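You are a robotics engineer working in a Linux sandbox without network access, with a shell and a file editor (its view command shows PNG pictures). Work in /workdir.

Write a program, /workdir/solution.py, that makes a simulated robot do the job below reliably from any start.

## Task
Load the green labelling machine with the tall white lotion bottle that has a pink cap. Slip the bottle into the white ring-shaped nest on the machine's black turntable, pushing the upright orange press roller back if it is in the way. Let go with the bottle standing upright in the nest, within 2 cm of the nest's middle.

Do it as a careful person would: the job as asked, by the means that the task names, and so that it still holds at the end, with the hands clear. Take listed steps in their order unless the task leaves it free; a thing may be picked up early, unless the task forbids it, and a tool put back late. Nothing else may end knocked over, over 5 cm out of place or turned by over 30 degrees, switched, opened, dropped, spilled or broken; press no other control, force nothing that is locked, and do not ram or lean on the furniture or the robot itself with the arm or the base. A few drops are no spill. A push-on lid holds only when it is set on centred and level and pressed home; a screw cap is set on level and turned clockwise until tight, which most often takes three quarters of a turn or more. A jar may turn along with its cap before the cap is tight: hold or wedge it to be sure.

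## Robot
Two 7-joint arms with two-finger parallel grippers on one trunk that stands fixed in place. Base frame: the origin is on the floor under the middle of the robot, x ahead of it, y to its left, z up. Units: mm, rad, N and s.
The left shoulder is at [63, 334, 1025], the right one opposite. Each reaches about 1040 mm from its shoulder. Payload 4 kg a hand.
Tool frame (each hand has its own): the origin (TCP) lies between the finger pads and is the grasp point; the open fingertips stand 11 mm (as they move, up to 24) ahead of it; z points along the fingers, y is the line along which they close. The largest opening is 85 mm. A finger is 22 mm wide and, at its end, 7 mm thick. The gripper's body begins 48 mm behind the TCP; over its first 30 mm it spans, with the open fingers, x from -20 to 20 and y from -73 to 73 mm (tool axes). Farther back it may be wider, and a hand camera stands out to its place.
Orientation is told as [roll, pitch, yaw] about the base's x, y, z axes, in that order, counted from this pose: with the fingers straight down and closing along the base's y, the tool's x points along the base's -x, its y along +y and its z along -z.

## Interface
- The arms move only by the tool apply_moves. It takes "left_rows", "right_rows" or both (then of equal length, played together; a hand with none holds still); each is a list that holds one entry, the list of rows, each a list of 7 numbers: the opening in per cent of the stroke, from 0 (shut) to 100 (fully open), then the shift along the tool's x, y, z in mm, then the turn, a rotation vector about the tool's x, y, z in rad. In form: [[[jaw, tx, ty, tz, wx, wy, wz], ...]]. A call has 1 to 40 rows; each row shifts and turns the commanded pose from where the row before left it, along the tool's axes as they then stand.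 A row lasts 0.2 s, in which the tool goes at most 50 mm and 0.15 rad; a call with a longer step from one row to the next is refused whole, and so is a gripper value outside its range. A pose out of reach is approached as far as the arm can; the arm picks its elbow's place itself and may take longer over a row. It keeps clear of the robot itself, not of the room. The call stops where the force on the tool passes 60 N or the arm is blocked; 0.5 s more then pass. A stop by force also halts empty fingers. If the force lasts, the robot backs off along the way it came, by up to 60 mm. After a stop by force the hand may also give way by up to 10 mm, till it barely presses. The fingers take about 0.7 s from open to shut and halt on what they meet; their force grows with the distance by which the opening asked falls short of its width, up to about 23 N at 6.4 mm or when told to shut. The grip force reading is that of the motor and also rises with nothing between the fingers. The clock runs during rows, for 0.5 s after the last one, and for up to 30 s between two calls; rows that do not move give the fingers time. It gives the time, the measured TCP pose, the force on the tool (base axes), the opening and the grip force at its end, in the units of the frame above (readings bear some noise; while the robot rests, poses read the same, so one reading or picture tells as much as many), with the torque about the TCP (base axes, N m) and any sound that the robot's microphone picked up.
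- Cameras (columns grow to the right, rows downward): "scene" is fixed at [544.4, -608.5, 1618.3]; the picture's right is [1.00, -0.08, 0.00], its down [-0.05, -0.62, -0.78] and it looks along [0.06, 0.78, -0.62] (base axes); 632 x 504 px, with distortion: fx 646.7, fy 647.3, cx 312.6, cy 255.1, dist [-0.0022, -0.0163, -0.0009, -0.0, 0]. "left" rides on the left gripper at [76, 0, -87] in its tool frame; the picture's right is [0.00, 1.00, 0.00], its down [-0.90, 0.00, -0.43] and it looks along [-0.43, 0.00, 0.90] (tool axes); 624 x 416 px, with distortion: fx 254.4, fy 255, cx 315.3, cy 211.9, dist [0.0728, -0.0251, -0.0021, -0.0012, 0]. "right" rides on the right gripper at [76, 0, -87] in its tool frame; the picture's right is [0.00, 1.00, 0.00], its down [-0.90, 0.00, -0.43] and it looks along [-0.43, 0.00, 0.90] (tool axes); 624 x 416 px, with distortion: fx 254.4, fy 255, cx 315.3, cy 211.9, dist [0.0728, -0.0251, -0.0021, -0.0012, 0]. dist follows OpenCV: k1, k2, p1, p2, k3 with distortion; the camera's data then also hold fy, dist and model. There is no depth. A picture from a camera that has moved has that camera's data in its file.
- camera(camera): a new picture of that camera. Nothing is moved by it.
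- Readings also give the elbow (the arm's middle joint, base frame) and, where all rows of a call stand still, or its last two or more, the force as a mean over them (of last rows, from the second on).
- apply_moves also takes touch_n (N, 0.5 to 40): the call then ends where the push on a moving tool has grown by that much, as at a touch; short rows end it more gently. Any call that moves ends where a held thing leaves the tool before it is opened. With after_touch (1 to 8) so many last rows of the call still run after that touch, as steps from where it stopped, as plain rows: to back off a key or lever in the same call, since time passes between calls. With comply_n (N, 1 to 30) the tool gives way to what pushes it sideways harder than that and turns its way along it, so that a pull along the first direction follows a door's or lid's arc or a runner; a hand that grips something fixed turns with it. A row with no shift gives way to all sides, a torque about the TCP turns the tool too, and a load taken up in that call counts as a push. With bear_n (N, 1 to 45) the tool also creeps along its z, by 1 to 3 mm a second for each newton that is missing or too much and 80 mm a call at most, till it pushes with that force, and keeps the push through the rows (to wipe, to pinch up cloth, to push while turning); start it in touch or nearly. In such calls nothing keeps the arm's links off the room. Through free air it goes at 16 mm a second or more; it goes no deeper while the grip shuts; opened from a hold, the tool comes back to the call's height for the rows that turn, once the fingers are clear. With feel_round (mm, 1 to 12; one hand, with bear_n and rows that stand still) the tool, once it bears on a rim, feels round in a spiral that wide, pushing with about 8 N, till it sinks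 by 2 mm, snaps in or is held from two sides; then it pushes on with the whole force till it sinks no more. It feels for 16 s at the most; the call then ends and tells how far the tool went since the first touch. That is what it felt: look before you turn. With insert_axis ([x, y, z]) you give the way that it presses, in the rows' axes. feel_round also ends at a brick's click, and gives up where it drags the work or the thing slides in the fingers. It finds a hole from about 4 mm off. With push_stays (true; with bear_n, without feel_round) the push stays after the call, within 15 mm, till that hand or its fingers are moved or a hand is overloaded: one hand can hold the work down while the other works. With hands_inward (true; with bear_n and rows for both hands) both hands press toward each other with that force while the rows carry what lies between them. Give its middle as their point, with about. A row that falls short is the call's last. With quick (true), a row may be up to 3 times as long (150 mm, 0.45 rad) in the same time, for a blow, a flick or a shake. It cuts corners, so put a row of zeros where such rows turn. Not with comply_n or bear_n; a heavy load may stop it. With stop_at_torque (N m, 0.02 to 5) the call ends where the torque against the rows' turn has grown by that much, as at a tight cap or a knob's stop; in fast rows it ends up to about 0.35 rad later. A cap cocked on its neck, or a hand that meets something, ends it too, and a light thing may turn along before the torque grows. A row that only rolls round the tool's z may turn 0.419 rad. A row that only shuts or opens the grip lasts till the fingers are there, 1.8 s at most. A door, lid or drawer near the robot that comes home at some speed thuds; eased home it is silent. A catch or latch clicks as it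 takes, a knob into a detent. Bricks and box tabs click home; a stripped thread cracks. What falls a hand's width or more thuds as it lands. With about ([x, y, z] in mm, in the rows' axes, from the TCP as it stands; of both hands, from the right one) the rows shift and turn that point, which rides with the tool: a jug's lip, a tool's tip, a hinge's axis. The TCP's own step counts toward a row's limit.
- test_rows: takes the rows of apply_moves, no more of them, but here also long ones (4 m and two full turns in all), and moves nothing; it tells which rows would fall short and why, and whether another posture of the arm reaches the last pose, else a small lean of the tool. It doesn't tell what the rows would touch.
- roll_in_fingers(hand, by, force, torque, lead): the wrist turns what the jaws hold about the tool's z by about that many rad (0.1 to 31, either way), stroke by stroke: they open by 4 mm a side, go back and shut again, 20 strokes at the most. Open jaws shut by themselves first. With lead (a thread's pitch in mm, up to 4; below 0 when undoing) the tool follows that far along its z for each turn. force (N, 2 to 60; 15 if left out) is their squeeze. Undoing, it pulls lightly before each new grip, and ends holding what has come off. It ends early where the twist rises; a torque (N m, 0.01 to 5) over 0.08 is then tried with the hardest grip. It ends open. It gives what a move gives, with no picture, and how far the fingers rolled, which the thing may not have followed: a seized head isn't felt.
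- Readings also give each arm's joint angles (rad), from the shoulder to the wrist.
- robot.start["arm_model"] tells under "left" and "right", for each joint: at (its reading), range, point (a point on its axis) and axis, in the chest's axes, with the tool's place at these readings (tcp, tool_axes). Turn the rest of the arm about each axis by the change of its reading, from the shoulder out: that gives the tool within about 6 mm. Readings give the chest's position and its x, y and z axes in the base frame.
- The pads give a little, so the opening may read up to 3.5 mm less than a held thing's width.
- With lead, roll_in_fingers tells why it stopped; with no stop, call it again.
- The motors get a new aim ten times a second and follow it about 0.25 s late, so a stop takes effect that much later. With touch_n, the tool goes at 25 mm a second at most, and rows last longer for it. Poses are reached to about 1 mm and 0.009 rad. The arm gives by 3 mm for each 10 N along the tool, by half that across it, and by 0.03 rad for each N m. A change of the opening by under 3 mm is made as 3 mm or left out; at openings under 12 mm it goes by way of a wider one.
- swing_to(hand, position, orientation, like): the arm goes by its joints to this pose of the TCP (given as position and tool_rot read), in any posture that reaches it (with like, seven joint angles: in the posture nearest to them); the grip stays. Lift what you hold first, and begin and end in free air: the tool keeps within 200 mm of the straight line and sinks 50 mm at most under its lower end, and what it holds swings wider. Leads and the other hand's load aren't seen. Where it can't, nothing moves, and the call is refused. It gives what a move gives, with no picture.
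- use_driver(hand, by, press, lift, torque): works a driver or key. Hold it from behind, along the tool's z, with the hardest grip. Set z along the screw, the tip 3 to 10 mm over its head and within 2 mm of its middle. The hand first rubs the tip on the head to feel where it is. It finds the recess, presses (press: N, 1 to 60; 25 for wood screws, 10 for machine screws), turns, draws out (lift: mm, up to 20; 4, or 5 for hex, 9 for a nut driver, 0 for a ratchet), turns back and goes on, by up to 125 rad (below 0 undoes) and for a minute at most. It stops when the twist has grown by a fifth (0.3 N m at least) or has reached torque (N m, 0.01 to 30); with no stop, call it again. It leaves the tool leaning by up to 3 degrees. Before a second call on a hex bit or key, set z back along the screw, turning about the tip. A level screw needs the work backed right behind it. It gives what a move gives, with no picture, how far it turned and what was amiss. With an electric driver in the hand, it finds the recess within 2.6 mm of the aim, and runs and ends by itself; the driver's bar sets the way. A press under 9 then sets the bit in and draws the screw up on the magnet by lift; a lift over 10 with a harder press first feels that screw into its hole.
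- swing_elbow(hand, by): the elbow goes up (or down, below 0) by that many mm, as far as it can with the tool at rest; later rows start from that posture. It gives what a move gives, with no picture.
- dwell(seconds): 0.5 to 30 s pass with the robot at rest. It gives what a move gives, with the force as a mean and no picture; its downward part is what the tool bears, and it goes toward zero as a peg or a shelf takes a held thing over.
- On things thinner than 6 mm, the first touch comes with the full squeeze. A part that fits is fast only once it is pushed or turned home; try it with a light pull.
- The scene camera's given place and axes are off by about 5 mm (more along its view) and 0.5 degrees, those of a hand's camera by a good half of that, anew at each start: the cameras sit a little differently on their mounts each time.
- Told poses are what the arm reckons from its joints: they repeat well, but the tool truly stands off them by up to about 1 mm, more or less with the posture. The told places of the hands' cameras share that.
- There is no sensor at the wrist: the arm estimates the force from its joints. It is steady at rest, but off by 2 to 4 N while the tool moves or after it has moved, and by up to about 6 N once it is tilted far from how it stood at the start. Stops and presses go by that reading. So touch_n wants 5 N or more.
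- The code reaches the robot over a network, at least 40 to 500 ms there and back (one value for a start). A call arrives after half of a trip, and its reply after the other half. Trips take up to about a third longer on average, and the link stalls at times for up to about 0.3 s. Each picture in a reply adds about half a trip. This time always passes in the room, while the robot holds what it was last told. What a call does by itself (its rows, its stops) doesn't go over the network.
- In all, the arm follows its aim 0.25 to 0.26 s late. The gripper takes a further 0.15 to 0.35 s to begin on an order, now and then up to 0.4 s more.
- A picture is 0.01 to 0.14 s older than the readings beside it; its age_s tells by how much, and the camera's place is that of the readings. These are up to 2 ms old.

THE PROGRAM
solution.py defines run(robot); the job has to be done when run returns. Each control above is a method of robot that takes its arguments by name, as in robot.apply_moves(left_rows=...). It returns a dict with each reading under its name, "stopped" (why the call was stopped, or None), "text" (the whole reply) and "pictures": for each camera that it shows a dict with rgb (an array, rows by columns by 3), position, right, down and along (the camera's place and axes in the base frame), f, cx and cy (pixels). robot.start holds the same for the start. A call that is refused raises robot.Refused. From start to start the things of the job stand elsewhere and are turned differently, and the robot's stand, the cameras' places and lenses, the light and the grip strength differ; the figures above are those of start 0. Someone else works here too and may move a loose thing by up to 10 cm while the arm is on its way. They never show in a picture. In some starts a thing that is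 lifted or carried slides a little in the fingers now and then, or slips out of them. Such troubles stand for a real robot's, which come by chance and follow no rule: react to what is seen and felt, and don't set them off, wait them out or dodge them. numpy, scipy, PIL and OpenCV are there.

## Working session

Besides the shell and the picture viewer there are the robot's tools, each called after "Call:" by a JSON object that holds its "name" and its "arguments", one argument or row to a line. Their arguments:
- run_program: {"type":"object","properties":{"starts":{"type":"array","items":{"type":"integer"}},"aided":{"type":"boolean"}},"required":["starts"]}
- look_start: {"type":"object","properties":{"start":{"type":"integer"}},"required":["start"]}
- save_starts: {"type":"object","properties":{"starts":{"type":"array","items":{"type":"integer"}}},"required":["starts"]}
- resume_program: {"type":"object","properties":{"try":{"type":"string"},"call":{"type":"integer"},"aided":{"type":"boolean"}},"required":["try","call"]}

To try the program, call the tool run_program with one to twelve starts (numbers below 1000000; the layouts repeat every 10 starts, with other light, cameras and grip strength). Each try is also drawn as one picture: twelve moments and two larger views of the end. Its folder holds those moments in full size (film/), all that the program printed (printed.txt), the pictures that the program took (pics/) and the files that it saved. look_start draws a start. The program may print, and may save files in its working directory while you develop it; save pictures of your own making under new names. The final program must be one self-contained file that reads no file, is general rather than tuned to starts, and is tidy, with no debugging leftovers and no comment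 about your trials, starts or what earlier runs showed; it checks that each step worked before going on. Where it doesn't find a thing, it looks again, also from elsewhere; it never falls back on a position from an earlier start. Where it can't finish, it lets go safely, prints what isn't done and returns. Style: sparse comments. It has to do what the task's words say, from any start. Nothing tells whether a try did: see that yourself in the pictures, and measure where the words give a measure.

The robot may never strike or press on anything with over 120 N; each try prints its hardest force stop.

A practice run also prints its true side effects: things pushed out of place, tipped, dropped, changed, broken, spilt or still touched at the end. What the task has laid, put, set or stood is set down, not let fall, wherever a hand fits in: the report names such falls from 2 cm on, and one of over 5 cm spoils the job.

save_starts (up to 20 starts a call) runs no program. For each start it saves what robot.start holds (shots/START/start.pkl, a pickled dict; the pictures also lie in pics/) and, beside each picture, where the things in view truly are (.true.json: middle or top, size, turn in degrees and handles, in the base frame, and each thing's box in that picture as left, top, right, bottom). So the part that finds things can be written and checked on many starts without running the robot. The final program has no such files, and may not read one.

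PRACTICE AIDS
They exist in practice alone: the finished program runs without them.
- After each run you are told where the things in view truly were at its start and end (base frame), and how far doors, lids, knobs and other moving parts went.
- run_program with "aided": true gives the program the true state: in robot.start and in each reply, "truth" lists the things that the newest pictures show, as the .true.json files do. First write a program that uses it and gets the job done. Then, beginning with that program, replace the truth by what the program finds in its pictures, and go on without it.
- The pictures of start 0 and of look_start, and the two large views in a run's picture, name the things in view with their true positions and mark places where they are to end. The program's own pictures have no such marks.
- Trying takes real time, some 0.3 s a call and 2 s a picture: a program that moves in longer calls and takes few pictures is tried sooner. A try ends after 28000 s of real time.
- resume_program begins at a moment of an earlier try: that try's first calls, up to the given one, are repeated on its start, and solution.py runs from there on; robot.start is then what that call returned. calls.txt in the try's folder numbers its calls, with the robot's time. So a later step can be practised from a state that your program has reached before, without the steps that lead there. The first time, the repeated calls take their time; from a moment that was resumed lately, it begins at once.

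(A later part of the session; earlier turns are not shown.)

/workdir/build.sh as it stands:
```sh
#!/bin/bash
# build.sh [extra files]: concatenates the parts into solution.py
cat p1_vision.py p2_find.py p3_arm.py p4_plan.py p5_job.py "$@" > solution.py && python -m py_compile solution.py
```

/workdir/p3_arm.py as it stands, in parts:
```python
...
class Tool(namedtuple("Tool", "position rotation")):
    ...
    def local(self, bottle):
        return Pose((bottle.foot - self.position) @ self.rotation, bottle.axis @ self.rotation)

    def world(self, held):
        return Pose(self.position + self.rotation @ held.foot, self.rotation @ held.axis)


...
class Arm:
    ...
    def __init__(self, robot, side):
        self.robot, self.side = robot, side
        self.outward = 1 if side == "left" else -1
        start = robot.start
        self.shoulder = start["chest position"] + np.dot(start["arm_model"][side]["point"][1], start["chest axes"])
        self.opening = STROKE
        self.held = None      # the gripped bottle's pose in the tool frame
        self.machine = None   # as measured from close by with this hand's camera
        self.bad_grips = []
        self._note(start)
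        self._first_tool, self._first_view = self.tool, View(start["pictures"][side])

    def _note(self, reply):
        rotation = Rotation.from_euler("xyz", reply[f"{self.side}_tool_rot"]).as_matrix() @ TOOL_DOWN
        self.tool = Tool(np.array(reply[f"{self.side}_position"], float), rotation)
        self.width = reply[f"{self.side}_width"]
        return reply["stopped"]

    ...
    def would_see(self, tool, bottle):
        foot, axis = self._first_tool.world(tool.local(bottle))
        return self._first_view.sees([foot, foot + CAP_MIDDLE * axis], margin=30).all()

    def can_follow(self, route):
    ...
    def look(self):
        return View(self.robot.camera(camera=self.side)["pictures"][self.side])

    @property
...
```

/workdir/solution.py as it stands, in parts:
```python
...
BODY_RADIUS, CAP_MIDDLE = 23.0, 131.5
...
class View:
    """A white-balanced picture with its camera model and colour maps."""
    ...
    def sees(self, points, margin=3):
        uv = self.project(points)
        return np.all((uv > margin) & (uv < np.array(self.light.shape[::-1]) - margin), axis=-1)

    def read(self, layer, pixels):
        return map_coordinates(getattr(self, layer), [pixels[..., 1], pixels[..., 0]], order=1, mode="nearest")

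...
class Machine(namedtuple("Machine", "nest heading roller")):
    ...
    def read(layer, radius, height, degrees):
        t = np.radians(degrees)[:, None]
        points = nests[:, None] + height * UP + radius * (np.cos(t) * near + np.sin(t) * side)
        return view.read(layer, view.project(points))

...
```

```bash
cd /workdir && cat p5_job.py dev_tail.py dev_tip.py tr.sh
```

```text
def survey(robot, arms, machine):
    """Find the machine and the bottle, looking from more places for as long as one of them is missing."""
    views = []
    for lookout in LOOKOUTS:
        for arm in arms:
            arm.swing(arm.high_pose(*lookout))
        views = [arm.look() for arm in arms] + views
        nest = find_nest(views)
        if nest is not None:
            machine = find_machine(views, nest) or machine
        if machine is None:
            continue
        bottle = find_bottle(views[:2], machine)
        if bottle is None and len(views) > 2:
            bottle = find_bottle([View(robot.camera(camera="scene")["pictures"]["scene"])], machine)
        if bottle is not None:
            return machine, bottle
    raise Setback("the bottle was not found" if machine else "the machine's nest was not found")


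def rise(arm, machine):
    """Draw the empty hand back from whatever it is near, and up to where it travels."""
    height = machine.nest[2] + TRAVEL_LEVEL
    if arm.tool.position[2] < height - 15:
        arm.shift(-45 * arm.tool.along, step=20)
        arm.slide(arm.raised(arm.tool, max(height, arm.tool.position[2])))


def look_at_nest(arm, machine, back, up):
    way = level_way(nest_yaw(arm, machine))
    arm.move(Tool(machine.nest - back * way + up * UP, grip_frame(way)))
    return arm.look()


def measure_machine(arm, machine, bottle):
    """Measure ring and roller with the hand turned as it will hold the bottle, so that camera errors cancel."""
    views, on_deck = [], bottle.foot[2] > machine.nest[2] + BENCH_LEVEL / 2
    for back, up in ((70, 182), (110, 200) if on_deck else (25, 120)):
        views.append(look_at_nest(arm, machine, back, up))
        ring, match = fit_edges(views, ring_edges, Pose(machine.nest, UP), 20 * np.eye(3), reach=10)
        measured = find_machine(views, ring.foot) if match > 0.6 else None
        if measured is None and not on_deck:
            raise Setback("the nest is not where it was seen")
        machine = measured or machine
    return machine


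def clear_nest(arm, machine, bottle):
    """Measure the machine, pushing its roller back with shut fingers while that is in the bottle's way."""
    for _ in range(3):
        machine = measure_machine(arm, machine, bottle)
        if machine.roller > BODY_RADIUS + ROLLER[0][1] + 5:
            return machine
        push = level_way(machine.heading)
        touching = Tool(machine.nest + 72 * UP - ROLLER[0][1] * push - 26 * level_way(arm.yaw), arm.tool.rotation)
        arm.move(touching.shifted((machine.roller - 25) * push + 50 * UP))
        arm.set_jaws(0)
        arm.move(touching.shifted((machine.roller - 12) * push), step=15, touch_n=10)
        arm.slide(touching.shifted(ROLLER_BACK * push), step=4)
        arm.move(touching.shifted(30 * UP - 20 * push), step=20)
        arm.set_jaws(STROKE)
    raise Setback("the roller does not stay back")


def displacement(a, b):
    return max(np.linalg.norm(flat(a.foot + h * a.axis - b.foot - h * b.axis)) for h in (0, CAP_MIDDLE))


def sight(arm, machine, bottle, within):
    """The bottle's pose from a new picture, which has to show it about as before."""
    seen = find_bottle([arm.look()], machine, bottle)
    if seen is None or is_upright(seen) != is_upright(bottle) or displacement(seen, bottle) > within:
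        raise Setback("the bottle is not where it was seen")
    return seen


def look_down_on(arm, machine, bottle):
    """Go over the bottle and plan the grip anew till a look from there agrees with it."""
    for tolerance in (5, 8, 12, 15):
        plan, onward = best_plan([arm], machine, bottle)
        arm.bad_grips.append(plan.grip)
        arm.move(overhead(plan, machine))
        seen = sight(arm, machine, bottle, 40)
        if displacement(seen, bottle) < tolerance:
            return plan, onward, bottle
        arm.bad_grips.pop()
        bottle = seen
    raise Setback("the bottle does not stay put")


def take(arm, machine, bottle):
    """Grip the bottle, looking again on the way in case it is moved. Returns the planned onward route."""
    rise(arm, machine)
    plan, onward, bottle = look_down_on(arm, machine, bottle)
    held, approach = plan.grip.local(bottle), plan.before.position - plan.grip.position
    grip, arm.opening = plan.grip, plan.opening
    for share in (0.55, 1.0):
        arm.move(arm.tool.toward(grip.shifted(approach), [share])[0], step=10, touch_n=8)
        bottle = sight(arm, machine, bottle, 15)
        grip = tool_for(held, bottle, grip.along)
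    arm.move(grip.shifted(approach))
    arm.move(grip, step=10, touch_n=7)
    if is_upright(bottle):
        seen = find_in_hand(arm.look(), *arm.tool, bottle)
        if seen is None or displacement(seen, bottle) > 12:
            raise Setback("the bottle is not between the fingers")
        bottle = seen
    arm.set_jaws(0)
    if abs(arm.width + 2 - 2 * BODY_RADIUS) > 5:
        raise Setback("the fingers did not close on the bottle's body")
    arm.held = arm.tool.local(bottle)
    arm.bad_grips.pop()
    return onward


def carry(arm, foot, yaw):
    """Take the bottle upright along a straight line, looking every so often how it sits in the fingers."""
    start, start_yaw = arm.bottle.foot, arm.yaw
    turn = (yaw - start_yaw + np.pi) % (2 * np.pi) - np.pi
    for share in np.linspace(0, 1, 2 + int(np.linalg.norm(foot - start) / 110))[1:]:
        tool = arm.standing(start + share * (foot - start), start_yaw + share * turn)
        arm.move(arm.raised(tool, tool.position[2]), step=30)
        arm.check_hold()


def carry_over(arm, machine, spot, yaw):
    """Lift the bottle above whatever lies on the way, and take it over a spot."""
    start = arm.bottle.foot
    below = machine.gaps(machine.at_level(np.linspace(start, spot, 40), BENCH_LEVEL)).min(0) < BODY_RADIUS + 10
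    level = max(MACHINE[below, 4].max(initial=BENCH_LEVEL), spot[2] - machine.nest[2]) + 35
    if start[2] < machine.nest[2] + level - 5:
        carry(arm, machine.at_level(start, level), arm.yaw)
    carry(arm, machine.at_level(spot, level), yaw)


def line_up(arm, machine, yaw, aim):
    """Bring the bottle's foot just over the ring, as the hand's camera sees the two."""
    foot = aim + (RING_HEIGHT + 7) * UP
    for tolerance in np.linspace(0.6, 1.2, 7):
        if clearance(machine, [arm.standing(aim, yaw)], 2 * BODY_RADIUS) < 0:
            raise Setback("the bottle sits too crooked in the fingers")
        if arm.slide(arm.standing(foot, yaw), step=10, touch_n=10) and arm.holds:
            arm.shift(15 * UP)
        view = arm.check_hold()
        miss, lean = arm.bottle.foot - foot, lean_of(arm.bottle)
        if view is not None and np.linalg.norm(flat(miss)) < tolerance and abs(miss[2]) < 3 and lean < 0.02:
            if not ring_shows(view, machine.nest, arm.bottle):
                raise Setback("the ring is not under the bottle")
            return
    raise Setback("the bottle could not be lined up with the nest")


def seat(arm, machine, yaw):
    """Lower the bottle into the ring till it stands on the floor; from the rim, try again a little aside."""
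    for x, y in ((0, 0), (0, 0), (-2, 0), (2, 0), (0, 2), (0, -2), (-4, 0), (4, 0)):
        line_up(arm, machine, yaw, machine.nest + turned([x, y, 0], yaw * UP))
        for push in (8, 12):
            arm.shift((machine.nest[2] - 5 - arm.bottle.foot[2]) * UP, step=4, touch_n=push)
            arm.check_hold()
            height = arm.bottle.foot[2] - machine.nest[2]
            if height < 4:
                return
            if height > RING_HEIGHT - 4:
                break
        arm.shift((RING_HEIGHT + 7 - height) * UP, step=10)
    raise Setback("the bottle did not go into the ring")


def let_go(arm):
    arm.set_jaws(min(max(arm.width, 2 * BODY_RADIUS) + 20, STROKE))
    arm.held = None
    arm.shift(-50 * arm.tool.along, step=15)


def set_down(arm, machine):
    """Lower the held bottle till something bears it, and let go."""
    foot, axis = arm.bottle
    lowest = min(foot[2], foot[2] + CAP_MIDDLE * axis[2]) - BODY_RADIUS * np.linalg.norm(flat(axis))
    drop = lowest - (machine.nest[2] + BENCH_LEVEL - 12)
    steps = max(int(np.ceil(drop / 45)), 1)
    for _ in range(steps):
        tool = arm.tool.shifted(-drop / steps * UP)
        if not arm.holds or arm.slide(tool, step=5, touch_n=7) or arm.tool.position[2] > tool.position[2] + 4:
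            break
    let_go(arm)


def put_back(arm, machine, spot, yaw):
    """Stand the bottle where it was taken from, or failing that where it is."""
    with suppress(Setback):
        arm.check_hold()
        if np.linalg.norm(flat(arm.bottle.foot - spot)) > 20 or not is_upright(arm.bottle):
            carry_over(arm, machine, spot, yaw)
    set_down(arm, machine)


def stand_up(arm, machine, bottle):
    """Take a fallen bottle and stand it on the bench, or lay it where that can be done next."""
    onward = take(arm, machine, bottle)
    try:
        for tool in onward:
            arm.move(tool, step=30)
    finally:
        set_down(arm, machine)


def load(arm, machine, bottle):
    """Take the standing bottle and leave it in the nest."""
    if arm.machine is None or np.linalg.norm(arm.machine.nest - machine.nest) > 15:
        arm.machine = clear_nest(arm, machine, bottle)
    machine, yaw = arm.machine, nest_yaw(arm, machine)
    take(arm, machine, bottle)
    spot, spot_yaw = arm.bottle.foot, arm.yaw
    try:
        arm.check_hold()
        rim = machine.nest + RING_HEIGHT * UP
        carry_over(arm, machine, rim - 60 * level_way(machine.heading), yaw)
        carry(arm, rim + 35 * UP, yaw)
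        seat(arm, machine, yaw)
    except Setback:
        if arm.holds:
            arm.machine = None
        put_back(arm, machine, spot, spot_yaw)
        raise
    let_go(arm)


def is_loaded(arms, machine):
    """Whether a close look shows the bottle upright on the nest's floor."""
    able = [arm for arm in arms if nest_yaw(arm, machine) is not None]
    if not able:
        raise Setback("the nest is out of reach")
    arm = min(able, key=lambda a: np.linalg.norm(a.tool.position - machine.nest) + 200 * (a.machine is None))
    machine = arm.machine or machine
    bottle = find_bottle([look_at_nest(arm, machine, 100, 130)], machine, Pose(machine.nest, UP))
    rise(arm, machine)
    if bottle is None or not is_upright(bottle):
        return False
    offset = bottle.foot - machine.nest
    return np.linalg.norm(flat(offset)) < 12 and abs(offset[2]) < 10


def attempt(arms, machine, bottle):
    """Do what is next to do with the bottle as it was seen. Returns whether the job is done."""
    if is_upright(bottle) and np.linalg.norm(flat(bottle.foot - machine.nest)) < 35 and is_loaded(arms, machine):
        return True
    arm = best_plan(arms, machine, bottle)[0].arm
    for idle in arms:
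        if idle is not arm:
            idle.slide(idle.high_pose(*PARKED))
    if not is_upright(bottle):
        stand_up(arm, machine, bottle)
        return False
    load(arm, machine, bottle)
    return is_loaded([arm], machine)


def run(robot):
    arms = [Arm(robot, side) for side in ("left", "right")]
    machine = None
    for _ in range(ATTEMPTS):
        try:
            machine, bottle = survey(robot, arms, machine)
            if attempt(arms, machine, bottle):
                print("Done: the bottle stands in the nest.")
                return
        except Setback as setback:
            print(f"Setback: {setback}.")
        for arm in arms if machine else ():
            if arm.opening < 60:
                arm.set_jaws(66)
            rise(arm, machine)
            if arm.opening < STROKE:
                arm.set_jaws(STROKE)
    print("Not done: the bottle was not seen standing in the nest.")


# ---- development logging ----
import pickle as _pk, traceback as _tb
np.set_printoptions(precision=2, suppress=True, linewidth=200)
_LOG = []
_F = open("trace.txt", "w")
def _t(*a):
    print(*a, file=_F, flush=True)
def _truth(r):
    return next((t for t in r.get("truth") or [] if t["name"] == "lotion bottle"), None)
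class _Spy:
    def __init__(s, r):
        s._r, s.start, s.Refused, s.last, s.n = r, r.start, r.Refused, r.start, 0
    def __getattr__(s, name):
        def call(**kw):
            who = "/".join(f.name for f in _tb.extract_stack()[:-1] if f.filename.endswith("solution.py") and f.name not in ("run", "_run", "_play", "wrapped", "<listcomp>"))
            try:
                r = getattr(s._r, name)(**kw)
            except s.Refused as e:
                _t("REFUSED", name, who, e); raise
            s.n += 1
            if name == "test_rows":
                _t(s.n, "  test", r["text"][:130])
            elif name == "camera":
                c = kw["camera"]
                _LOG.append(dict(n=s.n, tag=who, cam=c, pic=r["pictures"][c], truth=r.get("truth"), last={k: v for k, v in s.last.items() if k != "pictures"}))
                b = _truth(r)
                _t(s.n, "  cam", c, who, *((b["centre"], b["tilt"]) if b else ()))
            else:
                s.last = r
                h = kw.get("hand") or ("left" if "left_rows" in kw else "right")
                _t(s.n, r["time_s"], h[0], who, np.array(r[h + "_position"]), "F", np.array(r[h + "_contact_force"]).round(), "w", r[h + "_width"], "q", np.round(r[h + "_joint angles"], 1), r["stopped"] or "",
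                   *[l for l in r["text"].split("\n") if not l.startswith(("left", "right", "chest", "time_s", "truth", "stopped"))][:3])
            return r
        return call
def _watch(name):
    f = globals()[name]
    def wrapped(*a, **k):
        r = f(*a, **k)
        extra = ""
        if name == "find_in_hand" and r is not None:
            extra = f"grip {(a[1] - r.foot) @ r.axis:.1f} tilt {np.degrees(r.axis[:2])}"
        if name == "best_plan":
            p = r[0]
            _t("    =", name, p.arm.side, round(p.cost, 2), p.grip.position, p.grip.along, "cam", p.grip.rotation[:, 0], p.opening, *(("goal", p.goal.position, p.goal.along) if p.goal else ())); return r
        _t("    =", name, *(r if isinstance(r, tuple) else (r,)), extra)
        return r
    globals()[name] = wrapped
for _n in ("find_nest", "find_machine", "find_bottle", "find_in_hand", "best_plan", "ring_shows"):
    _watch(_n)
_run = run
def run(robot):
    spy = _Spy(robot)
    try:
        if "_before" in globals():
            _before(spy)
        _run(spy)
    finally:
        _pk.dump(_LOG, open("log.pkl", "wb"))
_MODE = 1
def _before(robot):
    # practice only: tip the bottle over in a direction picked from the start's picture
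    arms = [Arm(robot, s) for s in ("left", "right")]
    machine, bottle = survey(robot, arms, None)
    arm = best_plan(arms, machine, bottle)[0].arm
    idle = arms[arm is arms[0]]
    idle.slide(idle.high_pose(*PARKED))
    take(arm, machine, bottle)
    rng = np.random.default_rng(int(robot.start["pictures"]["scene"]["rgb"].sum()))
    foot = arm.bottle.foot
    for _ in range(200):
        d = rng.uniform(0, 2 * np.pi) if _MODE == 0 else yaw_of(machine.nest + [20, 130, 0] - foot) + rng.normal() * 0.5
        axis = unit(UP + 0.5 * level_way(d))
        pose = Pose(foot + 13 * UP, axis)
        tool = tool_for(arm.held, pose, arm.tool.along)
        end = machine.local(foot + 200 * level_way(d))[0]
        if clearance(machine, [tool], 85) > 5 and arm.spare_reach(tool) > 0 and end[0] > -225 and end[1] < 520:
            break
    _t("TIP", np.degrees(d))
    arm.shift(25 * UP); arm.slide(tool.shifted(10 * UP)); arm.slide(tool, step=4, touch_n=6)
    arm.set_jaws(85); arm.shift(-90 * arm.tool.along + 30 * UP)
    rise(arm, machine)
    robot.start = {**robot.start, **robot.last}
#!/bin/bash
# tr.sh run from to [width] : compact trace
awk -v a=$2 -v b=$3 '/^[0-9]/{n=$1} n>=a&&n<=b' runs/$1/trace.txt | sed -E 's/attempt\///; s/load\///; s/\/(move|shift)\/slide//; s/\/look / /; s/ q \[[^]]*\]//; s/\[0\. 0\. 1\.\]/UP/; s/ +/ /g; s/the commanded pose is now the measured one//g; s/([0-9]{3})\.[0-9]*/\1/g' | grep -vE "find_nest|find_machine|survey/swing|PARK|every row is in reach" | cut -c1-${4:-150}
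```

```bash
cd /workdir && python - <<'EOF'
import re
s=open('p3_arm.py').read()
s=s.replace("""        self.bad_grips = []
        self._note(start)
        self._first_tool, self._first_view = self.tool, View(start["pictures"][side])
""","""        self.bad_grips = []
        self._last_look = None
        self._note(start)
""")
s=s.replace("""        foot, axis = self._first_tool.world(tool.local(bottle))
        return self._first_view.sees([foot, foot + CAP_MIDDLE * axis], margin=30).all()
""","""        looked_from, view = self._last_look
        foot, axis = looked_from.world(tool.local(bottle))
        return view.sees([foot, foot + CAP_MIDDLE * axis], margin=30).all()
""")
s=s.replace("""        return View(self.robot.camera(camera=self.side)["pictures"][self.side])
""","""        view = View(self.robot.camera(camera=self.side)["pictures"][self.side])
        self._last_look = self.tool, view
        return view
""")
open('p3_arm.py','w').write(s)
EOF
./build.sh && wc -l solution.py
```

```text
1050 solution.py
```

Call:
{"name": "run_program", "arguments": {
  "starts": [100,103,107]
}}

```text
start 100: the program ran to its end; ended at 79 s after 54 calls; force stops 0; side effects: none; picture: runs/011_start100/film.png
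truly, at the start (base frame, mm): lotion bottle middle [944.0, 210.0, 960.0], turned 65.0 degrees; bottle labeller turntable nest top [809.0, -125.0, 982.0], turned -90.0 degrees
truly, at the end (base frame, mm): lotion bottle middle [809.0, -125.0, 1052.0], turned 74.0 degrees; bottle labeller turntable nest top [809.0, -125.0, 982.0], turned -90.0 degrees; bottle labeller press roller middle [856.0, -125.0, 1049.0], slid to -0.0 (shut 0.0, open 26.0); bottle labeller turntable middle [809.0, -125.0, 982.0], turned to -0.0 degrees (shut 0.0, open 360.0); bottle labeller crank middle [809.0, -294.0, 981.0], turned to -0.0 degrees (shut 0.0, open 360.0); bottle labeller middle [859.0, -80.0, 997.0], turned -90.0 degrees; fitted label roll middle [899.0, 30.0, 1000.0], turned -90.0 degrees; blister sealer power switch middle [790.0, -565.0, 952.0], turned to -0.0 degrees (shut 0.0, open 24.0)
truly, parts that move: checkweigher power switch turns from 0 (shut) to 24 (open) degrees: -0 at the start, -0 to -0 on the way, -0 at the end; checkweigher tare key slides from 0 (shut) to 3 (open) mm: -0 at the start, -0 to -0 on the way, -0 at the end; bottle labeller crank turns from 0 (shut) to 360 (open) degrees: -0 at the start, -0 to -0 on the way, -0 at the end; bottle labeller press roller slides from 0 (shut) to 26 (open) mm: -0 at the start, -0 to -0 on the way, -0 at the end; bottle labeller turntable turns from 0 (shut) to 360 (open) degrees: -0 at the start, -0 to -0 on the way, -0 at the end; blister sealer temp dial turns from 0 (shut) to 70 (open) degrees: 0 at the start, 0 to 0 on the way, 0 at the end; blister sealer power switch turns from 0 (shut) to 24 (open) degrees: -0 at the start, -0 to -0 on the way, -0 at the end; narrow labelling cabinet drawer slides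 from 0 (shut) to 360 (open) mm: 0 at the start, 0 to 0 on the way, 0 at the end
Done: the bottle stands in the nest.

start 103: the program ran to its end; ended at 76 s after 52 calls; force stops 0; side effects: none; picture: runs/011_start103/film.png
truly, at the start (base frame, mm): lotion bottle middle [666.0, 180.0, 960.0], turned -30.0 degrees; bottle labeller turntable nest top [859.0, -125.0, 982.0], turned -90.0 degrees
truly, at the end (base frame, mm): lotion bottle middle [860.0, -125.0, 1052.0], turned -67.0 degrees; bottle labeller turntable nest top [859.0, -125.0, 982.0], turned -90.0 degrees; bottle labeller press roller middle [906.0, -125.0, 1049.0], slid to -0.0 (shut 0.0, open 26.0); bottle labeller turntable middle [859.0, -125.0, 982.0], turned to 0.0 degrees (shut 0.0, open 360.0); bottle labeller crank middle [859.0, -294.0, 981.0], turned to 0.0 degrees (shut 0.0, open 360.0); bottle labeller middle [909.0, -80.0, 997.0], turned -90.0 degrees; fitted label roll middle [949.0, 30.0, 1000.0], turned -90.0 degrees; checkweigher power switch middle [847.0, 380.0, 932.0], turned to -0.0 degrees (shut 0.0, open 24.0); checkweigher tare key middle [847.0, 425.0, 932.0], slid to -0.0 (shut 0.0, open 3.0); blister sealer temp dial middle [832.0, -500.0, 956.0], turned to 0.0 degrees (shut 0.0, open 70.0)
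truly, parts that move: checkweigher power switch turns from 0 (shut) to 24 (open) degrees: -0 at the start, -0 to -0 on the way, -0 at the end; checkweigher tare key slides from 0 (shut) to 3 (open) mm: -0 at the start, -0 to -0 on the way, -0 at the end; bottle labeller crank turns from 0 (shut) to 360 (open) degrees: -0 at the start, -0 to -0 on the way, 0 at the end; bottle labeller press roller slides from 0 (shut) to 26 (open) mm: -0 at the start, -0 to -0 on the way, -0 at the end; bottle labeller turntable turns from 0 (shut) to 360 (open) degrees: -0 at the start, -0 to -0 on the way, 0 at the end; blister sealer temp dial turns from 0 (shut) to 70 (open) degrees: 0 at the start, 0 to 0 on the way, 0 at the end; narrow labelling cabinet drawer slides from 0 (shut) to 360 (open) mm: 0 at the start, 0 to 0 on the way, 0 at the end; wide labelling cabinet right drawer slides from 0 (shut) to 360 (open) mm: 0 at the start, 0 to 0 on the way, 0 at the end
Done: the bottle stands in the nest.

start 107: the program ran to its end; ended at 70 s after 44 calls; force stops 0; side effects: none; picture: runs/011_start107/film.png
truly, at the start (base frame, mm): lotion bottle middle [638.0, -61.0, 960.0], turned 53.0 degrees; bottle labeller turntable nest top [809.0, -225.0, 982.0], turned -90.0 degrees
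truly, at the end (base frame, mm): lotion bottle middle [808.0, -223.0, 1052.0], turned 45.0 degrees; bottle labeller turntable nest top [809.0, -225.0, 982.0], turned -90.0 degrees; bottle labeller press roller middle [856.0, -225.0, 1049.0], slid to -0.0 (shut 0.0, open 26.0); bottle labeller turntable middle [809.0, -225.0, 982.0], turned to -0.0 degrees (shut 0.0, open 360.0); bottle labeller crank middle [809.0, -394.0, 981.0], turned to -0.0 degrees (shut 0.0, open 360.0); bottle labeller middle [859.0, -180.0, 997.0], turned -90.0 degrees; fitted label roll middle [899.0, -70.0, 1000.0], turned -90.0 degrees; cream pot middle [659.0, 580.0, 921.0], turned -90.0 degrees; checkweigher tare key middle [797.0, 325.0, 932.0], slid to -0.0 (shut 0.0, open 3.0); checkweigher power switch middle [797.0, 280.0, 932.0], turned to -0.0 degrees (shut 0.0, open 24.0); cream pot middle [759.0, 580.0, 921.0], turned -90.0 degrees; blister sealer temp dial middle [782.0, -600.0, 956.0], turned to 0.0 degrees (shut 0.0, open 70.0)
truly, parts that move: checkweigher power switch turns from 0 (shut) to 24 (open) degrees: -0 at the start, -0 to -0 on the way, -0 at the end; checkweigher tare key slides from 0 (shut) to 3 (open) mm: -0 at the start, -0 to -0 on the way, -0 at the end; bottle labeller press roller slides from 0 (shut) to 26 (open) mm: -0 at the start, -0 to -0 on the way, -0 at the end; bottle labeller turntable turns from 0 (shut) to 360 (open) degrees: -0 at the start, -0 to -0 on the way, -0 at the end; bottle labeller crank turns from 0 (shut) to 360 (open) degrees: -0 at the start, -0 to -0 on the way, -0 at the end; blister sealer temp dial turns from 0 (shut) to 70 (open) degrees: 0 at the start, 0 to 0 on the way, 0 at the end; narrow labelling cabinet drawer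 slides from 0 (shut) to 360 (open) mm: 0 at the start, 0 to 0 on the way, 0 at the end; narrow labelling cabinet key turns from 0 (shut) to 90 (open) degrees: -0 at the start, -0 to -0 on the way, -0 at the end
Done: the bottle stands in the nest.
```

```bash
cd /workdir && cp solution.py good_011.py && ./build.sh dev_tail.py dev_tip.py
```

```text
(no output)
```

Call:
{"name": "run_program", "arguments": {
  "starts": [54,55,50],
  "aided": true
}}

```text
start 54: the program ran to its end; ended at 201 s after 126 calls; force stops 0; side effects: none; picture: runs/012_start54/film.png
truly, at the start (base frame, mm): lotion bottle middle [724.0, 156.0, 960.0], turned 44.0 degrees; bottle labeller turntable nest top [809.0, -175.0, 982.0], turned -90.0 degrees
truly, at the end (base frame, mm): lotion bottle middle [809.0, -174.0, 1052.0], turned -3.0 degrees; bottle labeller turntable nest top [809.0, -175.0, 982.0], turned -90.0 degrees; bottle labeller press roller middle [856.0, -175.0, 1049.0], slid to -0.0 (shut 0.0, open 26.0); bottle labeller turntable middle [809.0, -175.0, 982.0], turned to 0.0 degrees (shut 0.0, open 360.0); bottle labeller crank middle [809.0, -344.0, 981.0], turned to 0.0 degrees (shut 0.0, open 360.0); bottle labeller middle [859.0, -130.0, 997.0], turned -90.0 degrees; fitted label roll middle [899.0, -20.0, 1000.0], turned -90.0 degrees; checkweigher tare key middle [797.0, 375.0, 932.0], slid to -0.0 (shut 0.0, open 3.0); checkweigher power switch middle [796.0, 330.0, 932.0], turned to -0.0 degrees (shut 0.0, open 24.0); cream pot middle [659.0, 630.0, 921.0], turned -90.0 degrees; blister sealer temp dial middle [782.0, -550.0, 956.0], turned to 0.0 degrees (shut 0.0, open 70.0)
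truly, parts that move: checkweigher power switch turns from 0 (shut) to 24 (open) degrees: -0 at the start, -0 to -0 on the way, -0 at the end; checkweigher tare key slides from 0 (shut) to 3 (open) mm: -0 at the start, -0 to -0 on the way, -0 at the end; bottle labeller press roller slides from 0 (shut) to 26 (open) mm: -0 at the start, -0 to -0 on the way, -0 at the end; bottle labeller crank turns from 0 (shut) to 360 (open) degrees: -0 at the start, -0 to -0 on the way, 0 at the end; bottle labeller turntable turns from 0 (shut) to 360 (open) degrees: -0 at the start, -0 to -0 on the way, 0 at the end; blister sealer temp dial turns from 0 (shut) to 70 (open) degrees: 0 at the start, 0 to 0 on the way, 0 at the end; blister sealer power switch turns from 0 (shut) to 24 (open) degrees: -0 at the start, -0 to -0 on the way, -0 at the end; checkweigher platter slides from 0 (shut) to 5 (open) mm: 0.5 at the start, 0.5 to 0.5 on the way, 0.5 at the end
Done: the bottle stands in the nest.

start 55: the program ran to its end; ended at 170 s after 101 calls; force stops 0; side effects: none; picture: runs/012_start55/film.png
truly, at the start (base frame, mm): lotion bottle middle [640.0, 1.0, 960.0], turned -48.0 degrees; bottle labeller turntable nest top [809.0, -125.0, 982.0], turned -90.0 degrees
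truly, at the end (base frame, mm): lotion bottle middle [808.0, -125.0, 1052.0], turned -80.0 degrees; bottle labeller turntable nest top [809.0, -125.0, 982.0], turned -90.0 degrees; bottle labeller press roller middle [856.0, -125.0, 1049.0], slid to -0.0 (shut 0.0, open 26.0); bottle labeller turntable middle [809.0, -125.0, 982.0], turned to -0.0 degrees (shut 0.0, open 360.0); bottle labeller crank middle [809.0, -294.0, 981.0], turned to -0.0 degrees (shut 0.0, open 360.0); bottle labeller middle [859.0, -80.0, 997.0], turned -90.0 degrees; fitted label roll middle [899.0, 30.0, 1000.0], turned -90.0 degrees; checkweigher power switch middle [797.0, 380.0, 932.0], turned to -0.0 degrees (shut 0.0, open 24.0); checkweigher tare key middle [797.0, 425.0, 932.0], slid to -0.0 (shut 0.0, open 3.0); blister sealer temp dial middle [782.0, -500.0, 956.0], turned to 0.0 degrees (shut 0.0, open 70.0)
truly, parts that move: checkweigher power switch turns from 0 (shut) to 24 (open) degrees: -0 at the start, -0 to -0 on the way, -0 at the end; checkweigher tare key slides from 0 (shut) to 3 (open) mm: -0 at the start, -0 to -0 on the way, -0 at the end; bottle labeller crank turns from 0 (shut) to 360 (open) degrees: -0 at the start, -0 to -0 on the way, -0 at the end; bottle labeller press roller slides from 0 (shut) to 26 (open) mm: -0 at the start, -0 to -0 on the way, -0 at the end; bottle labeller turntable turns from 0 (shut) to 360 (open) degrees: -0 at the start, -0 to -0 on the way, -0 at the end; blister sealer temp dial turns from 0 (shut) to 70 (open) degrees: 0 at the start, 0 to 0 on the way, 0 at the end; narrow labelling cabinet drawer slides from 0 (shut) to 360 (open) mm: 0 at the start, 0 to 0 on the way, 0 at the end; narrow labelling cabinet key turns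 from 0 (shut) to 90 (open) degrees: -0 at the start, -0 to -0 on the way, -0 at the end
Done: the bottle stands in the nest.

start 50: the program ran to its end; ended at 359 s after 204 calls; force stops 0; side effects: pack bottle1 tipped; pack bottle1 on the floor; pack bottle1 was dropped, not set down; picture: runs/012_start50/film.png
truly, at the start (base frame, mm): lotion bottle middle [944.0, 210.0, 960.0], turned 65.0 degrees; bottle labeller turntable nest top [809.0, -125.0, 982.0], turned -90.0 degrees
truly, at the end (base frame, mm): lotion bottle middle [391.0, 269.0, 23.0], turned -113.0 degrees; bottle labeller turntable nest top [809.0, -125.0, 982.0], turned -90.0 degrees; fitted label roll middle [899.0, 30.0, 1000.0], turned -90.0 degrees; bottle labeller press roller middle [856.0, -125.0, 1049.0], slid to -0.0 (shut 0.0, open 26.0); bottle labeller turntable middle [809.0, -125.0, 982.0], turned to -0.0 degrees (shut 0.0, open 360.0); bottle labeller middle [859.0, -80.0, 997.0], turned -90.0 degrees; bottle labeller crank middle [809.0, -294.0, 981.0], turned to -0.0 degrees (shut 0.0, open 360.0); checkweigher power switch middle [797.0, 380.0, 932.0], turned to -0.0 degrees (shut 0.0, open 24.0); checkweigher tare key middle [797.0, 425.0, 932.0], slid to -0.0 (shut 0.0, open 3.0)
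truly, parts that move: checkweigher power switch turns from 0 (shut) to 24 (open) degrees: -0 at the start, -0 to -0 on the way, -0 at the end; checkweigher tare key slides from 0 (shut) to 3 (open) mm: -0 at the start, -0 to -0 on the way, -0 at the end; bottle labeller crank turns from 0 (shut) to 360 (open) degrees: -0 at the start, -0 to -0 on the way, -0 at the end; bottle labeller press roller slides from 0 (shut) to 26 (open) mm: -0 at the start, -0 to -0 on the way, -0 at the end; bottle labeller turntable turns from 0 (shut) to 360 (open) degrees: -0 at the start, -0 to -0 on the way, -0 at the end; blister sealer temp dial turns from 0 (shut) to 70 (open) degrees: 0 at the start, 0 to 0 on the way, 0 at the end; blister sealer power switch turns from 0 (shut) to 24 (open) degrees: -0 at the start, -0 to -0 on the way, -0 at the end; checkweigher platter slides from 0 (shut) to 5 (open) mm: 0.5 at the start, 0.5 to 0.5 on the way, 0.5 at the end
Setback: the left hand fell short.
Setback: stopped in row 4 (left hand): the held thing left the tool; the commanded pose is now the measured one.
Setback: the bottle is not where it was seen.
Setback: the bottle is not where it was seen.
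Setback: the bottle is not where it was seen.
Setback: the bottle is not where it was seen.
Setback: the bottle is not where it was seen.
Setback: the bottle is not where it was seen.
Setback: the bottle is not where it was seen.
Not done: the bottle was not seen standing in the nest.
```

```bash
cd /workdir && ./tr.sh 012_start50 24 125 190
```

```text
24 46.1 l _before/set_jaws [924 179 977] F [ 0. -2. 0.] w 85.1 
25 48.2 l _before [ 840 194 1036] F [ 1. -0. 0.] w 84.9 
26 49.6 l _before/rise [ 799 203 1052] F [ 1. -1. 0.] w 84.9 
27 51.0 l _before/rise/slide [ 800 203 1160] F [ 1. -1. -1.] w 84.9 
30 cam left survey [854, 291, 913] 90
31 cam right survey [854, 291, 913] 90
 = find_bottle [922 295 916] [-1. -0.1 -0.01] 
 = best_plan left 2.78 [853 288 926] [ 0.5 0.05 -0.86] cam [-0.86 -0.08 -0.51] 66 goal [630 250 963] [ 0.86 -0.13 -0.5 ]
33 62.4 r slide [ 558 -400 1258] F [ 0. 1. -1.] w 85.1 
 = best_plan left 2.78 [853 288 926] [ 0.5 0.05 -0.86] cam [-0.86 -0.08 -0.51] 66 goal [630 250 963] [ 0.86 -0.13 -0.5 ]
35 69.7 l stand_up/take/look_down_on [ 808 285 1060] F [ 1. 0. -0.] w 84.9 
36 cam left stand_up/take/look_down_on/sight [854, 291, 913] 90
 = find_bottle [922 298 909] [-1. -0.1 0.01] 
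37 72.8 l stand_up/take [ 819 285 1010] F [ 0. -1. -1.] w 66.0 
38 cam left stand_up/take/sight [854, 291, 913] 90
 = find_bottle [923 298 910] [-1. -0.1 0.01] 
39 75.9 l stand_up/take [828 289 965] F [ 0. -1. -0.] w 66.0 
40 cam left stand_up/take/sight [854, 291, 913] 90
 = find_bottle [923 298 910] [-1. -0.1 0.01] 
41 76.9 l stand_up/take [828 289 964] F [ 0. -0. -1.] w 66.0 
42 79.8 l stand_up/take [853 290 922] F [ 1. -2. 0.] w 66.0 
43 81.9 l stand_up/take/set_jaws [854 291 921] F [-0. -0. -0.] w 44.4 
44 83.2 l stand_up [827 286 970 ] F [ 1. -0. -3.] w 44.4 
45 84.6 l stand_up [ 827 286 1045] F [-0. -2. -2.] w 44.4 
46 91.6 l stand_up [ 630 250 1043] F [ 1. 0. -3.] w 44.4 
47 92.8 l stand_up [631 251 987] F [ 1. -1. -2.] w 44.4 
48 95.5 l stand_up/set_down/slide [631 250 961 ] F [ 1. -0. 0.] w 44.4 stopped in row 10 (left hand): the force on the tool changed by as much as was asked; the commanded pose now lies on th
49 97.1 l stand_up/set_down/let_go/set_jaws [630 250 961] F [ 1. -0. 0.] w 66.5 
50 98.7 l stand_up/set_down/let_go [587 256 985] F [-1. -1. 1.] w 66.5 
51 100 l rise [ 549 262 1008] F [ 1. -0. 0.] w 66.5 
52 101 l rise/slide [ 550 262 1160] F [0. 0. 0.] w 66.5 
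53 103 l set_jaws [ 550 262 1160] F [0. 0. 0.] w 85.1 
57 cam left survey [639, 249, 960] 0
58 cam right survey [639, 249, 960] 0
 = find_bottle [640 247 891] UP 
 = best_plan left 2.52 [636 250 973] [ 0.71 -0.56 -0.42] cam [ 0.33 -0.26 0.91] 85.0
60 116 r slide [ 559 -399 1259] F [ 2. 1. -1.] w 85.1 
61 121 l clear_nest/measure_machine/look_at_nest [ 738 -127 1168] F [ 1. -0. -1.] w 85.1 
62 cam left clear_nest/measure_machine/look_at_nest [639, 249, 960] 0
63 123 l clear_nest/measure_machine/look_at_nest [ 786 -126 1102] F [ 1. -1. 1.] w 85.1 
64 cam left clear_nest/measure_machine/look_at_nest [639, 249, 960] 0
65 126 l take/rise [ 747 -125 1121] F [ 1. -1. 0.] w 85.1 
66 127 l take/rise/slide [ 746 -126 1156] F [ 2. 0. -1.] w 85.1 
 = best_plan left 2.52 [636 250 973] [ 0.71 -0.56 -0.42] cam [ 0.33 -0.26 0.91] 85.0
68 132 l take/look_down_on [ 578 298 1155] F [ 0. -2. 0.] w 85.1 
69 cam left take/look_down_on/sight [639, 249, 960] 0
 = find_bottle [641 245 891] UP 
70 136 l take [ 578 297 1072] F [ 1. -1. 2.] w 85.1 
71 cam left take/sight [639, 249, 960] 0
 = find_bottle [641 246 890] UP 
72 140 l take [ 579 295 1003] F [-0. -1. 1.] w 85.1 
73 cam left take/sight [639, 249, 960] 0
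 = find_bottle [640 247 890] UP 
74 141 l take [ 578 297 1002] F [ 1. -1. 0.] w 85.1 
75 145 l take [637 250 972] F [-0. -1. 1.] w 85.1 
76 cam left take [639, 249, 960] 0
 = find_in_hand [640 247 890 ] [-0. 0.01 1. ] grip 82.2 tilt [-0.27 0.33]
77 148 l take/set_jaws [636 250 972] F [-1. -1. 2.] w 44.4 
78 cam left check_hold [639, 249, 960] 0
 = find_in_hand [641 246 889] [-0. 0. 1.] grip 83.3 tilt [-0.17 0.23]
79 150 l carry_over/carry [ 637 249 1046] F [ 1. -0. -1.] w 43.7 
80 cam left carry_over/carry/check_hold [639, 248, 985] 0
 = find_in_hand [641 245 914 ] [-0. 0.01 1. ] grip 132 tilt [-0.11 0.41]
81 153 l carry_over/carry [ 637 250 1169] F [ 0. 0. -2.] w 43.7 
82 cam left carry_over/carry/check_hold [639, 250, 1103] 0
 = find_in_hand [ 641 247 1032] [-0. -0. 1.] grip 137 tilt [-0.19 -0.05]
83 155 l carry_over/carry [ 664 156 1169] F [ 1. 0. -3.] w 43.7 
84 cam left carry_over/carry/check_hold [666, 155, 1103] 0
 = find_in_hand [ 669 152 1031] UP grip 137 tilt [0.15 0.17]
85 157 l carry_over/carry [ 691 62.9 1171] F [ 1. -1. -2.] w 43.7 
86 cam left carry_over/carry/check_hold [693, 63.0, 1099] 0
 = find_in_hand [ 696 61.27 1027] [-0.01 -0. 1. ] grip 144 tilt [-0.3 -0.23]
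87 160 l carry_over/carry [ 719 -31.4 1180] F [ 1. -1. -1.] w 43.7 
88 cam left carry_over/carry/check_hold [721, -31.0, 1103] 0
 = find_in_hand [ 724 -32.67 1031] [ 0.01 -0. 1. ] grip 149 tilt [ 0.31 -0.17]
89 162 l carry_over/carry [ 730 -68.3 1183] F [ 1. -0. -2.] w 43.7 
90 cam left put_back/check_hold [731, -68.0, 1106] 0
 = find_in_hand [ 734 -69.72 1034] UP grip 148 tilt [0.16 0.02]
91 164 l put_back/carry_over/carry [ 706 12.1 1177] F [ 0. -2. -2.] w 43.7 
92 cam left put_back/carry_over/carry/check_hold [708, 12.0, 1100] 0
 = find_in_hand [ 711 10.31 1027] UP grip 149 tilt [0.23 0.03]
93 166 l put_back/carry_over/carry [ 682 90.8 1172] F [ 1. -1. -2.] w 43.7 
94 cam left put_back/carry_over/carry/check_hold [684, 91.0, 1095] 0
 = find_in_hand [ 687 89.56 1022 ] [-0. -0.01 1. ] grip 150 tilt [-0.01 -0.37]
95 169 l put_back/carry_over/carry [ 660 170 1164] F [ 0. -1. -2.] w 43.7 
96 cam left put_back/carry_over/carry/check_hold [662, 170, 1087] 0
 = find_in_hand [ 665 167 1015] [-0.01 0. 1. ] grip 149 tilt [-0.31 0.11]
97 171 l put_back/carry_over/carry [ 637 251 1158] F [ 1. -0. -1.] w 43.7 
98 cam left put_back/carry_over/carry/check_hold [638, 250, 1081] 0
 = find_in_hand [ 640 247 1009] UP grip 148 tilt [0.06 0.14]
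99 174 l put_back/set_down/slide [ 637 250 1114] F [ 0. -1. 0.] w 43.7 
100 178 l put_back/set_down/slide [ 637 251 1070] F [ 0. -0. -1.] w 43.7 
101 181 l put_back/set_down/slide [ 637 251 1037] F [ 1. -0. -0.] w 43.7 stopped in row 12 (left hand): the force on the tool changed by as much as was asked; the commanded pose now lies on 
102 182 l put_back/set_down/let_go/set_jaws [ 637 251 1037] F [ 1. -0. -0.] w 66.0 
103 184 l put_back/set_down/let_go [ 601 279 1059 ] F [ 0. -1. 0.] w 66.0 
104 185 l rise [ 570 305 1078] F [ 0. -2. 0.] w 66.0 
105 187 l rise/slide [ 570 304 1161] F [ 0. -1. 0.] w 66.0 
106 188 l set_jaws [ 569 304 1159] F [ 0. -1. 0.] w 84.9 
109 cam left survey [638, 250, 960] 0
110 cam right survey [638, 250, 960] 0
 = find_bottle [639 248 892] UP 
 = best_plan left 2.52 [635 251 974] [ 0.71 -0.56 -0.42] cam [ 0.33 -0.26 0.91] 85.0
112 203 r slide [ 559 -399 1260] F [ 2. 1. -2.] w 85.1 
113 208 l clear_nest/measure_machine/look_at_nest [ 738 -126 1167] F [ 1. -0. 3.] w 84.9 
114 cam left clear_nest/measure_machine/look_at_nest [638, 250, 960] 0
115 210 l clear_nest/measure_machine/look_at_nest [ 786 -127 1103] F [ 1. -0. 1.] w 84.9 
116 cam left clear_nest/measure_machine/look_at_nest [638, 250, 960] 0
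117 212 l take/rise [ 746 -127 1122] F [ 1. -1. -0.] w 84.9 
118 213 l take/rise/slide [ 745 -127 1157 ] F [ 0. -2. -0.] w 84.9 
 = best_plan left 2.52 [635 251 974] [ 0.71 -0.56 -0.42] cam [ 0.33 -0.26 0.91] 85.0
120 218 l take/look_down_on [ 576 298 1156] F [ 0. -1. 0.] w 84.9 
121 cam left take/look_down_on/sight [638, 250, 960] 0
 = find_bottle [641 246 891] UP 
122 223 l take [ 577 298 1072] F [ 1. -1. 1.] w 84.9 
123 cam left take/sight [638, 250, 960] 0
 = find_bottle [640 247 890 ] UP 
124 227 l take [ 577 298 1002] F [ 0. -1. 1.] w 84.9 
125 cam left take/sight [638, 250, 960] 0
 = find_bottle [639 248 890] UP 
```

View /workdir/runs/012_start50/film.png

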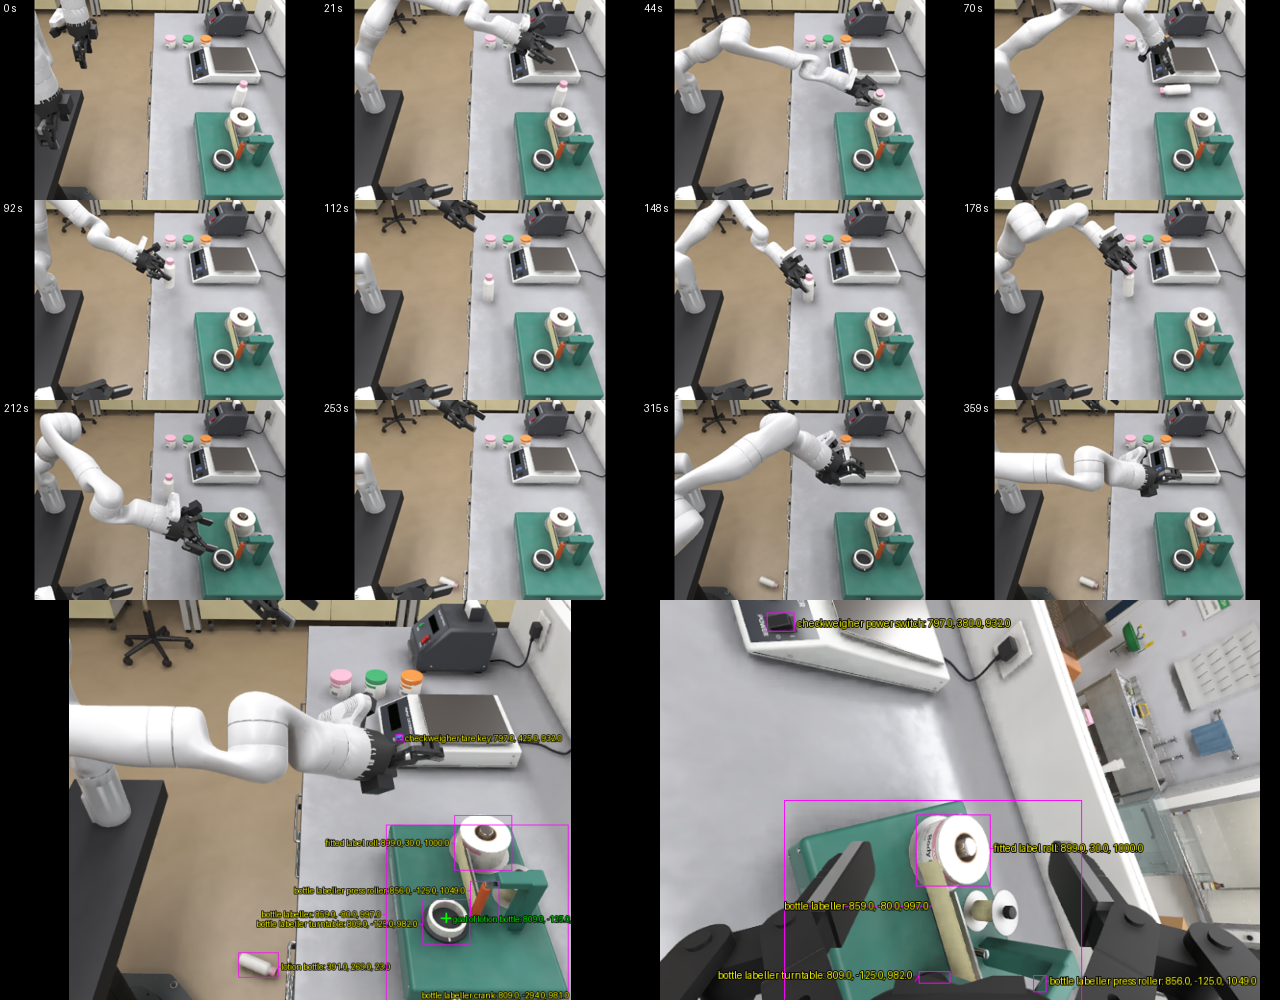

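```bash
cd /workdir && ./tr.sh 012_start50 126 160 190; ls runs/012_start50/pics | head -80 | tr '\n' ' '; cat mont.py
```

```text
126 228 l take [ 577 298 1002] F [ 0. -1. 1.] w 84.9 
127 232 l take [635 250 971] F [0. 1. 1.] w 84.9 
128 cam left take [638, 250, 960] 0
 = find_in_hand [640 248 889] [-0. 0.01 1. ] grip 82.0 tilt [-0.23 0.33]
129 235 l take/set_jaws [635 251 972 ] F [1. 1. 1.] w 43.7 
130 cam left check_hold [638, 249, 960] 0
 = find_in_hand [640 246 888] [-0. 0. 1.] grip 83.1 tilt [-0.12 0.25]
131 237 l carry_over/carry [ 635 249 1046] F [ 0. -1. 1.] w 0.0 stopped in row 4 (left hand): the held thing left the tool; 
132 239 l put_back/set_down/let_go/set_jaws [ 635 249 1046] F [ 0. -1. 1.] w 66.5 heard: thud
133 241 l put_back/set_down/let_go [ 600 278 1068] F [ 0. -0. 0.] w 66.5 
134 242 l rise [ 567 303 1087] F [ 0. -0. -1.] w 66.5 
135 243 l rise/slide [ 568 303 1161] F [ 1. -1. 1.] w 66.5 
136 245 l set_jaws [ 568 303 1161] F [ 1. -1. 1.] w 85.1 
139 cam left survey [391, 269, 23.0] 90
140 cam right survey [391, 269, 23.0] 90
 = find_bottle [ 860 53.29 1001] [-0.49 0.42 0.76] 
 = best_plan right 1.02 [ 820 73.44 1057] [ 0.62 0.66 -0.42] cam [-0.29 0.69 0.66] 66 goal [640 68.6 963] [ 0.77 0.54 -0.34]
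142 257 l slide [ 559 400 1259] F [1. 0. 1.] w 85.1 
 = best_plan right 1.02 [ 820 73.44 1057] [ 0.62 0.66 -0.42] cam [-0.29 0.69 0.66] 66 goal [640 68.6 963] [ 0.77 0.54 -0.34]
144 260 r stand_up/take/look_down_on [ 765 12.7 1168] F [ 1. 1. -1.] w 85.1 
145 cam right stand_up/take/look_down_on/sight [391, 269, 23.0] 90
 = find_bottle None 
148 cam left survey [391, 269, 23.0] 90
149 cam right survey [391, 269, 23.0] 90
 = find_bottle [ 860 53.15 1002] [-0.49 0.42 0.76] 
 = best_plan right 1.48 [ 821 73.4 1057] [ 0.68 0.38 -0.62] cam [-0.06 0.88 0.48] 66 goal [641 69.19 963] [ 0.63 0.44 -0.64]
151 270 l slide [ 559 399 1260] F [ 1. -1. 1.] w 85.1 
 = best_plan right 1.48 [ 821 73.4 1057] [ 0.68 0.38 -0.62] cam [-0.06 0.88 0.48] 66 goal [641 69.19 963] [ 0.63 0.44 -0.64]
153 273 r stand_up/take/look_down_on [ 758 38.1 1177] F [ 1. 0. -0.] w 85.1 
154 cam right stand_up/take/look_down_on/sight [391, 269, 23.0] 90
 = find_bottle None 
157 cam left survey [391, 269, 23.0] 90
158 cam right survey [391, 269, 23.0] 90
 = find_bottle [ 860 53.72 1002] [-0.49 0.42 0.76] 
 = best_plan left 1.8 [ 820 73.88 1057] [ 0.69 0.23 -0.69] cam [0.05 0.93 0.36] 66 goal [640 80.34 963] [ 0.59 -0.26 -0.77]
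160 283 r slide [ 560 -400 1259] F [ 1. 1. -1.] w 85.1 
000_left.json 000_left.png 000_right.json 000_right.png 000_scene.json 000_scene.png 005_left.json 005_left.png 006_right.json 006_right.png 012_left.json 012_left.png 015_left.json 015_left.png 018_left.json 018_left.png 020_left.json 020_left.png 024_left.json 024_left.png 039_left.json 039_left.png 040_right.json 040_right.png 046_left.json 046_left.png 048_left.json 048_left.png 051_left.json 051_left.png 074_left.json 074_left.png 075_right.json 075_right.png 080_left.json 080_left.png 082_left.json 082_left.png 088_left.json 088_left.png 090_left.json 090_left.png 093_left.json 093_left.png 096_left.json 096_left.png 099_left.json 099_left.png 101_left.json 101_left.png 103_left.json 103_left.png 105_left.json 105_left.png 108_left.json 108_left.png 110_left.json 110_left.png 112_left.json 112_left.png 114_left.json 114_left.png 117_left.json 117_left.png 119_left.json 119_left.png 121_left.json 121_left.png 135_left.json 135_left.png 136_right.json 136_right.png 140_left.json 140_left.png 142_left.json 142_left.png 148_left.json 148_left.png 150_left.json 150_left.png import sys,pickle,cv2,numpy as np
def mont(ims,labels,cols=3,size=(624,416),out='pics/v.png'):
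    o=[]
    for im,l in zip(ims,labels):
        im=cv2.resize(np.ascontiguousarray(im),size,interpolation=cv2.INTER_AREA if im.shape[1]>size[0] else cv2.INTER_CUBIC);cv2.putText(im,str(l),(5,20),0,.6,(0,0,255),2);o.append(im)
    while len(o)%cols:o.append(o[0]*0)
    cv2.imwrite(out,np.vstack([np.hstack(o[i:i+cols]) for i in range(0,len(o),cols)]))
if __name__=='__main__':
    L=pickle.load(open(sys.argv[1]+'/log.pkl','rb'))
    idx=[int(a) for a in sys.argv[2:]] or range(len(L))
    mont([L[i]['pic']['rgb'][:,:,::-1] for i in idx],[f"{i} {L[i]['cam']} {L[i]['tag']}" for i in idx])
```

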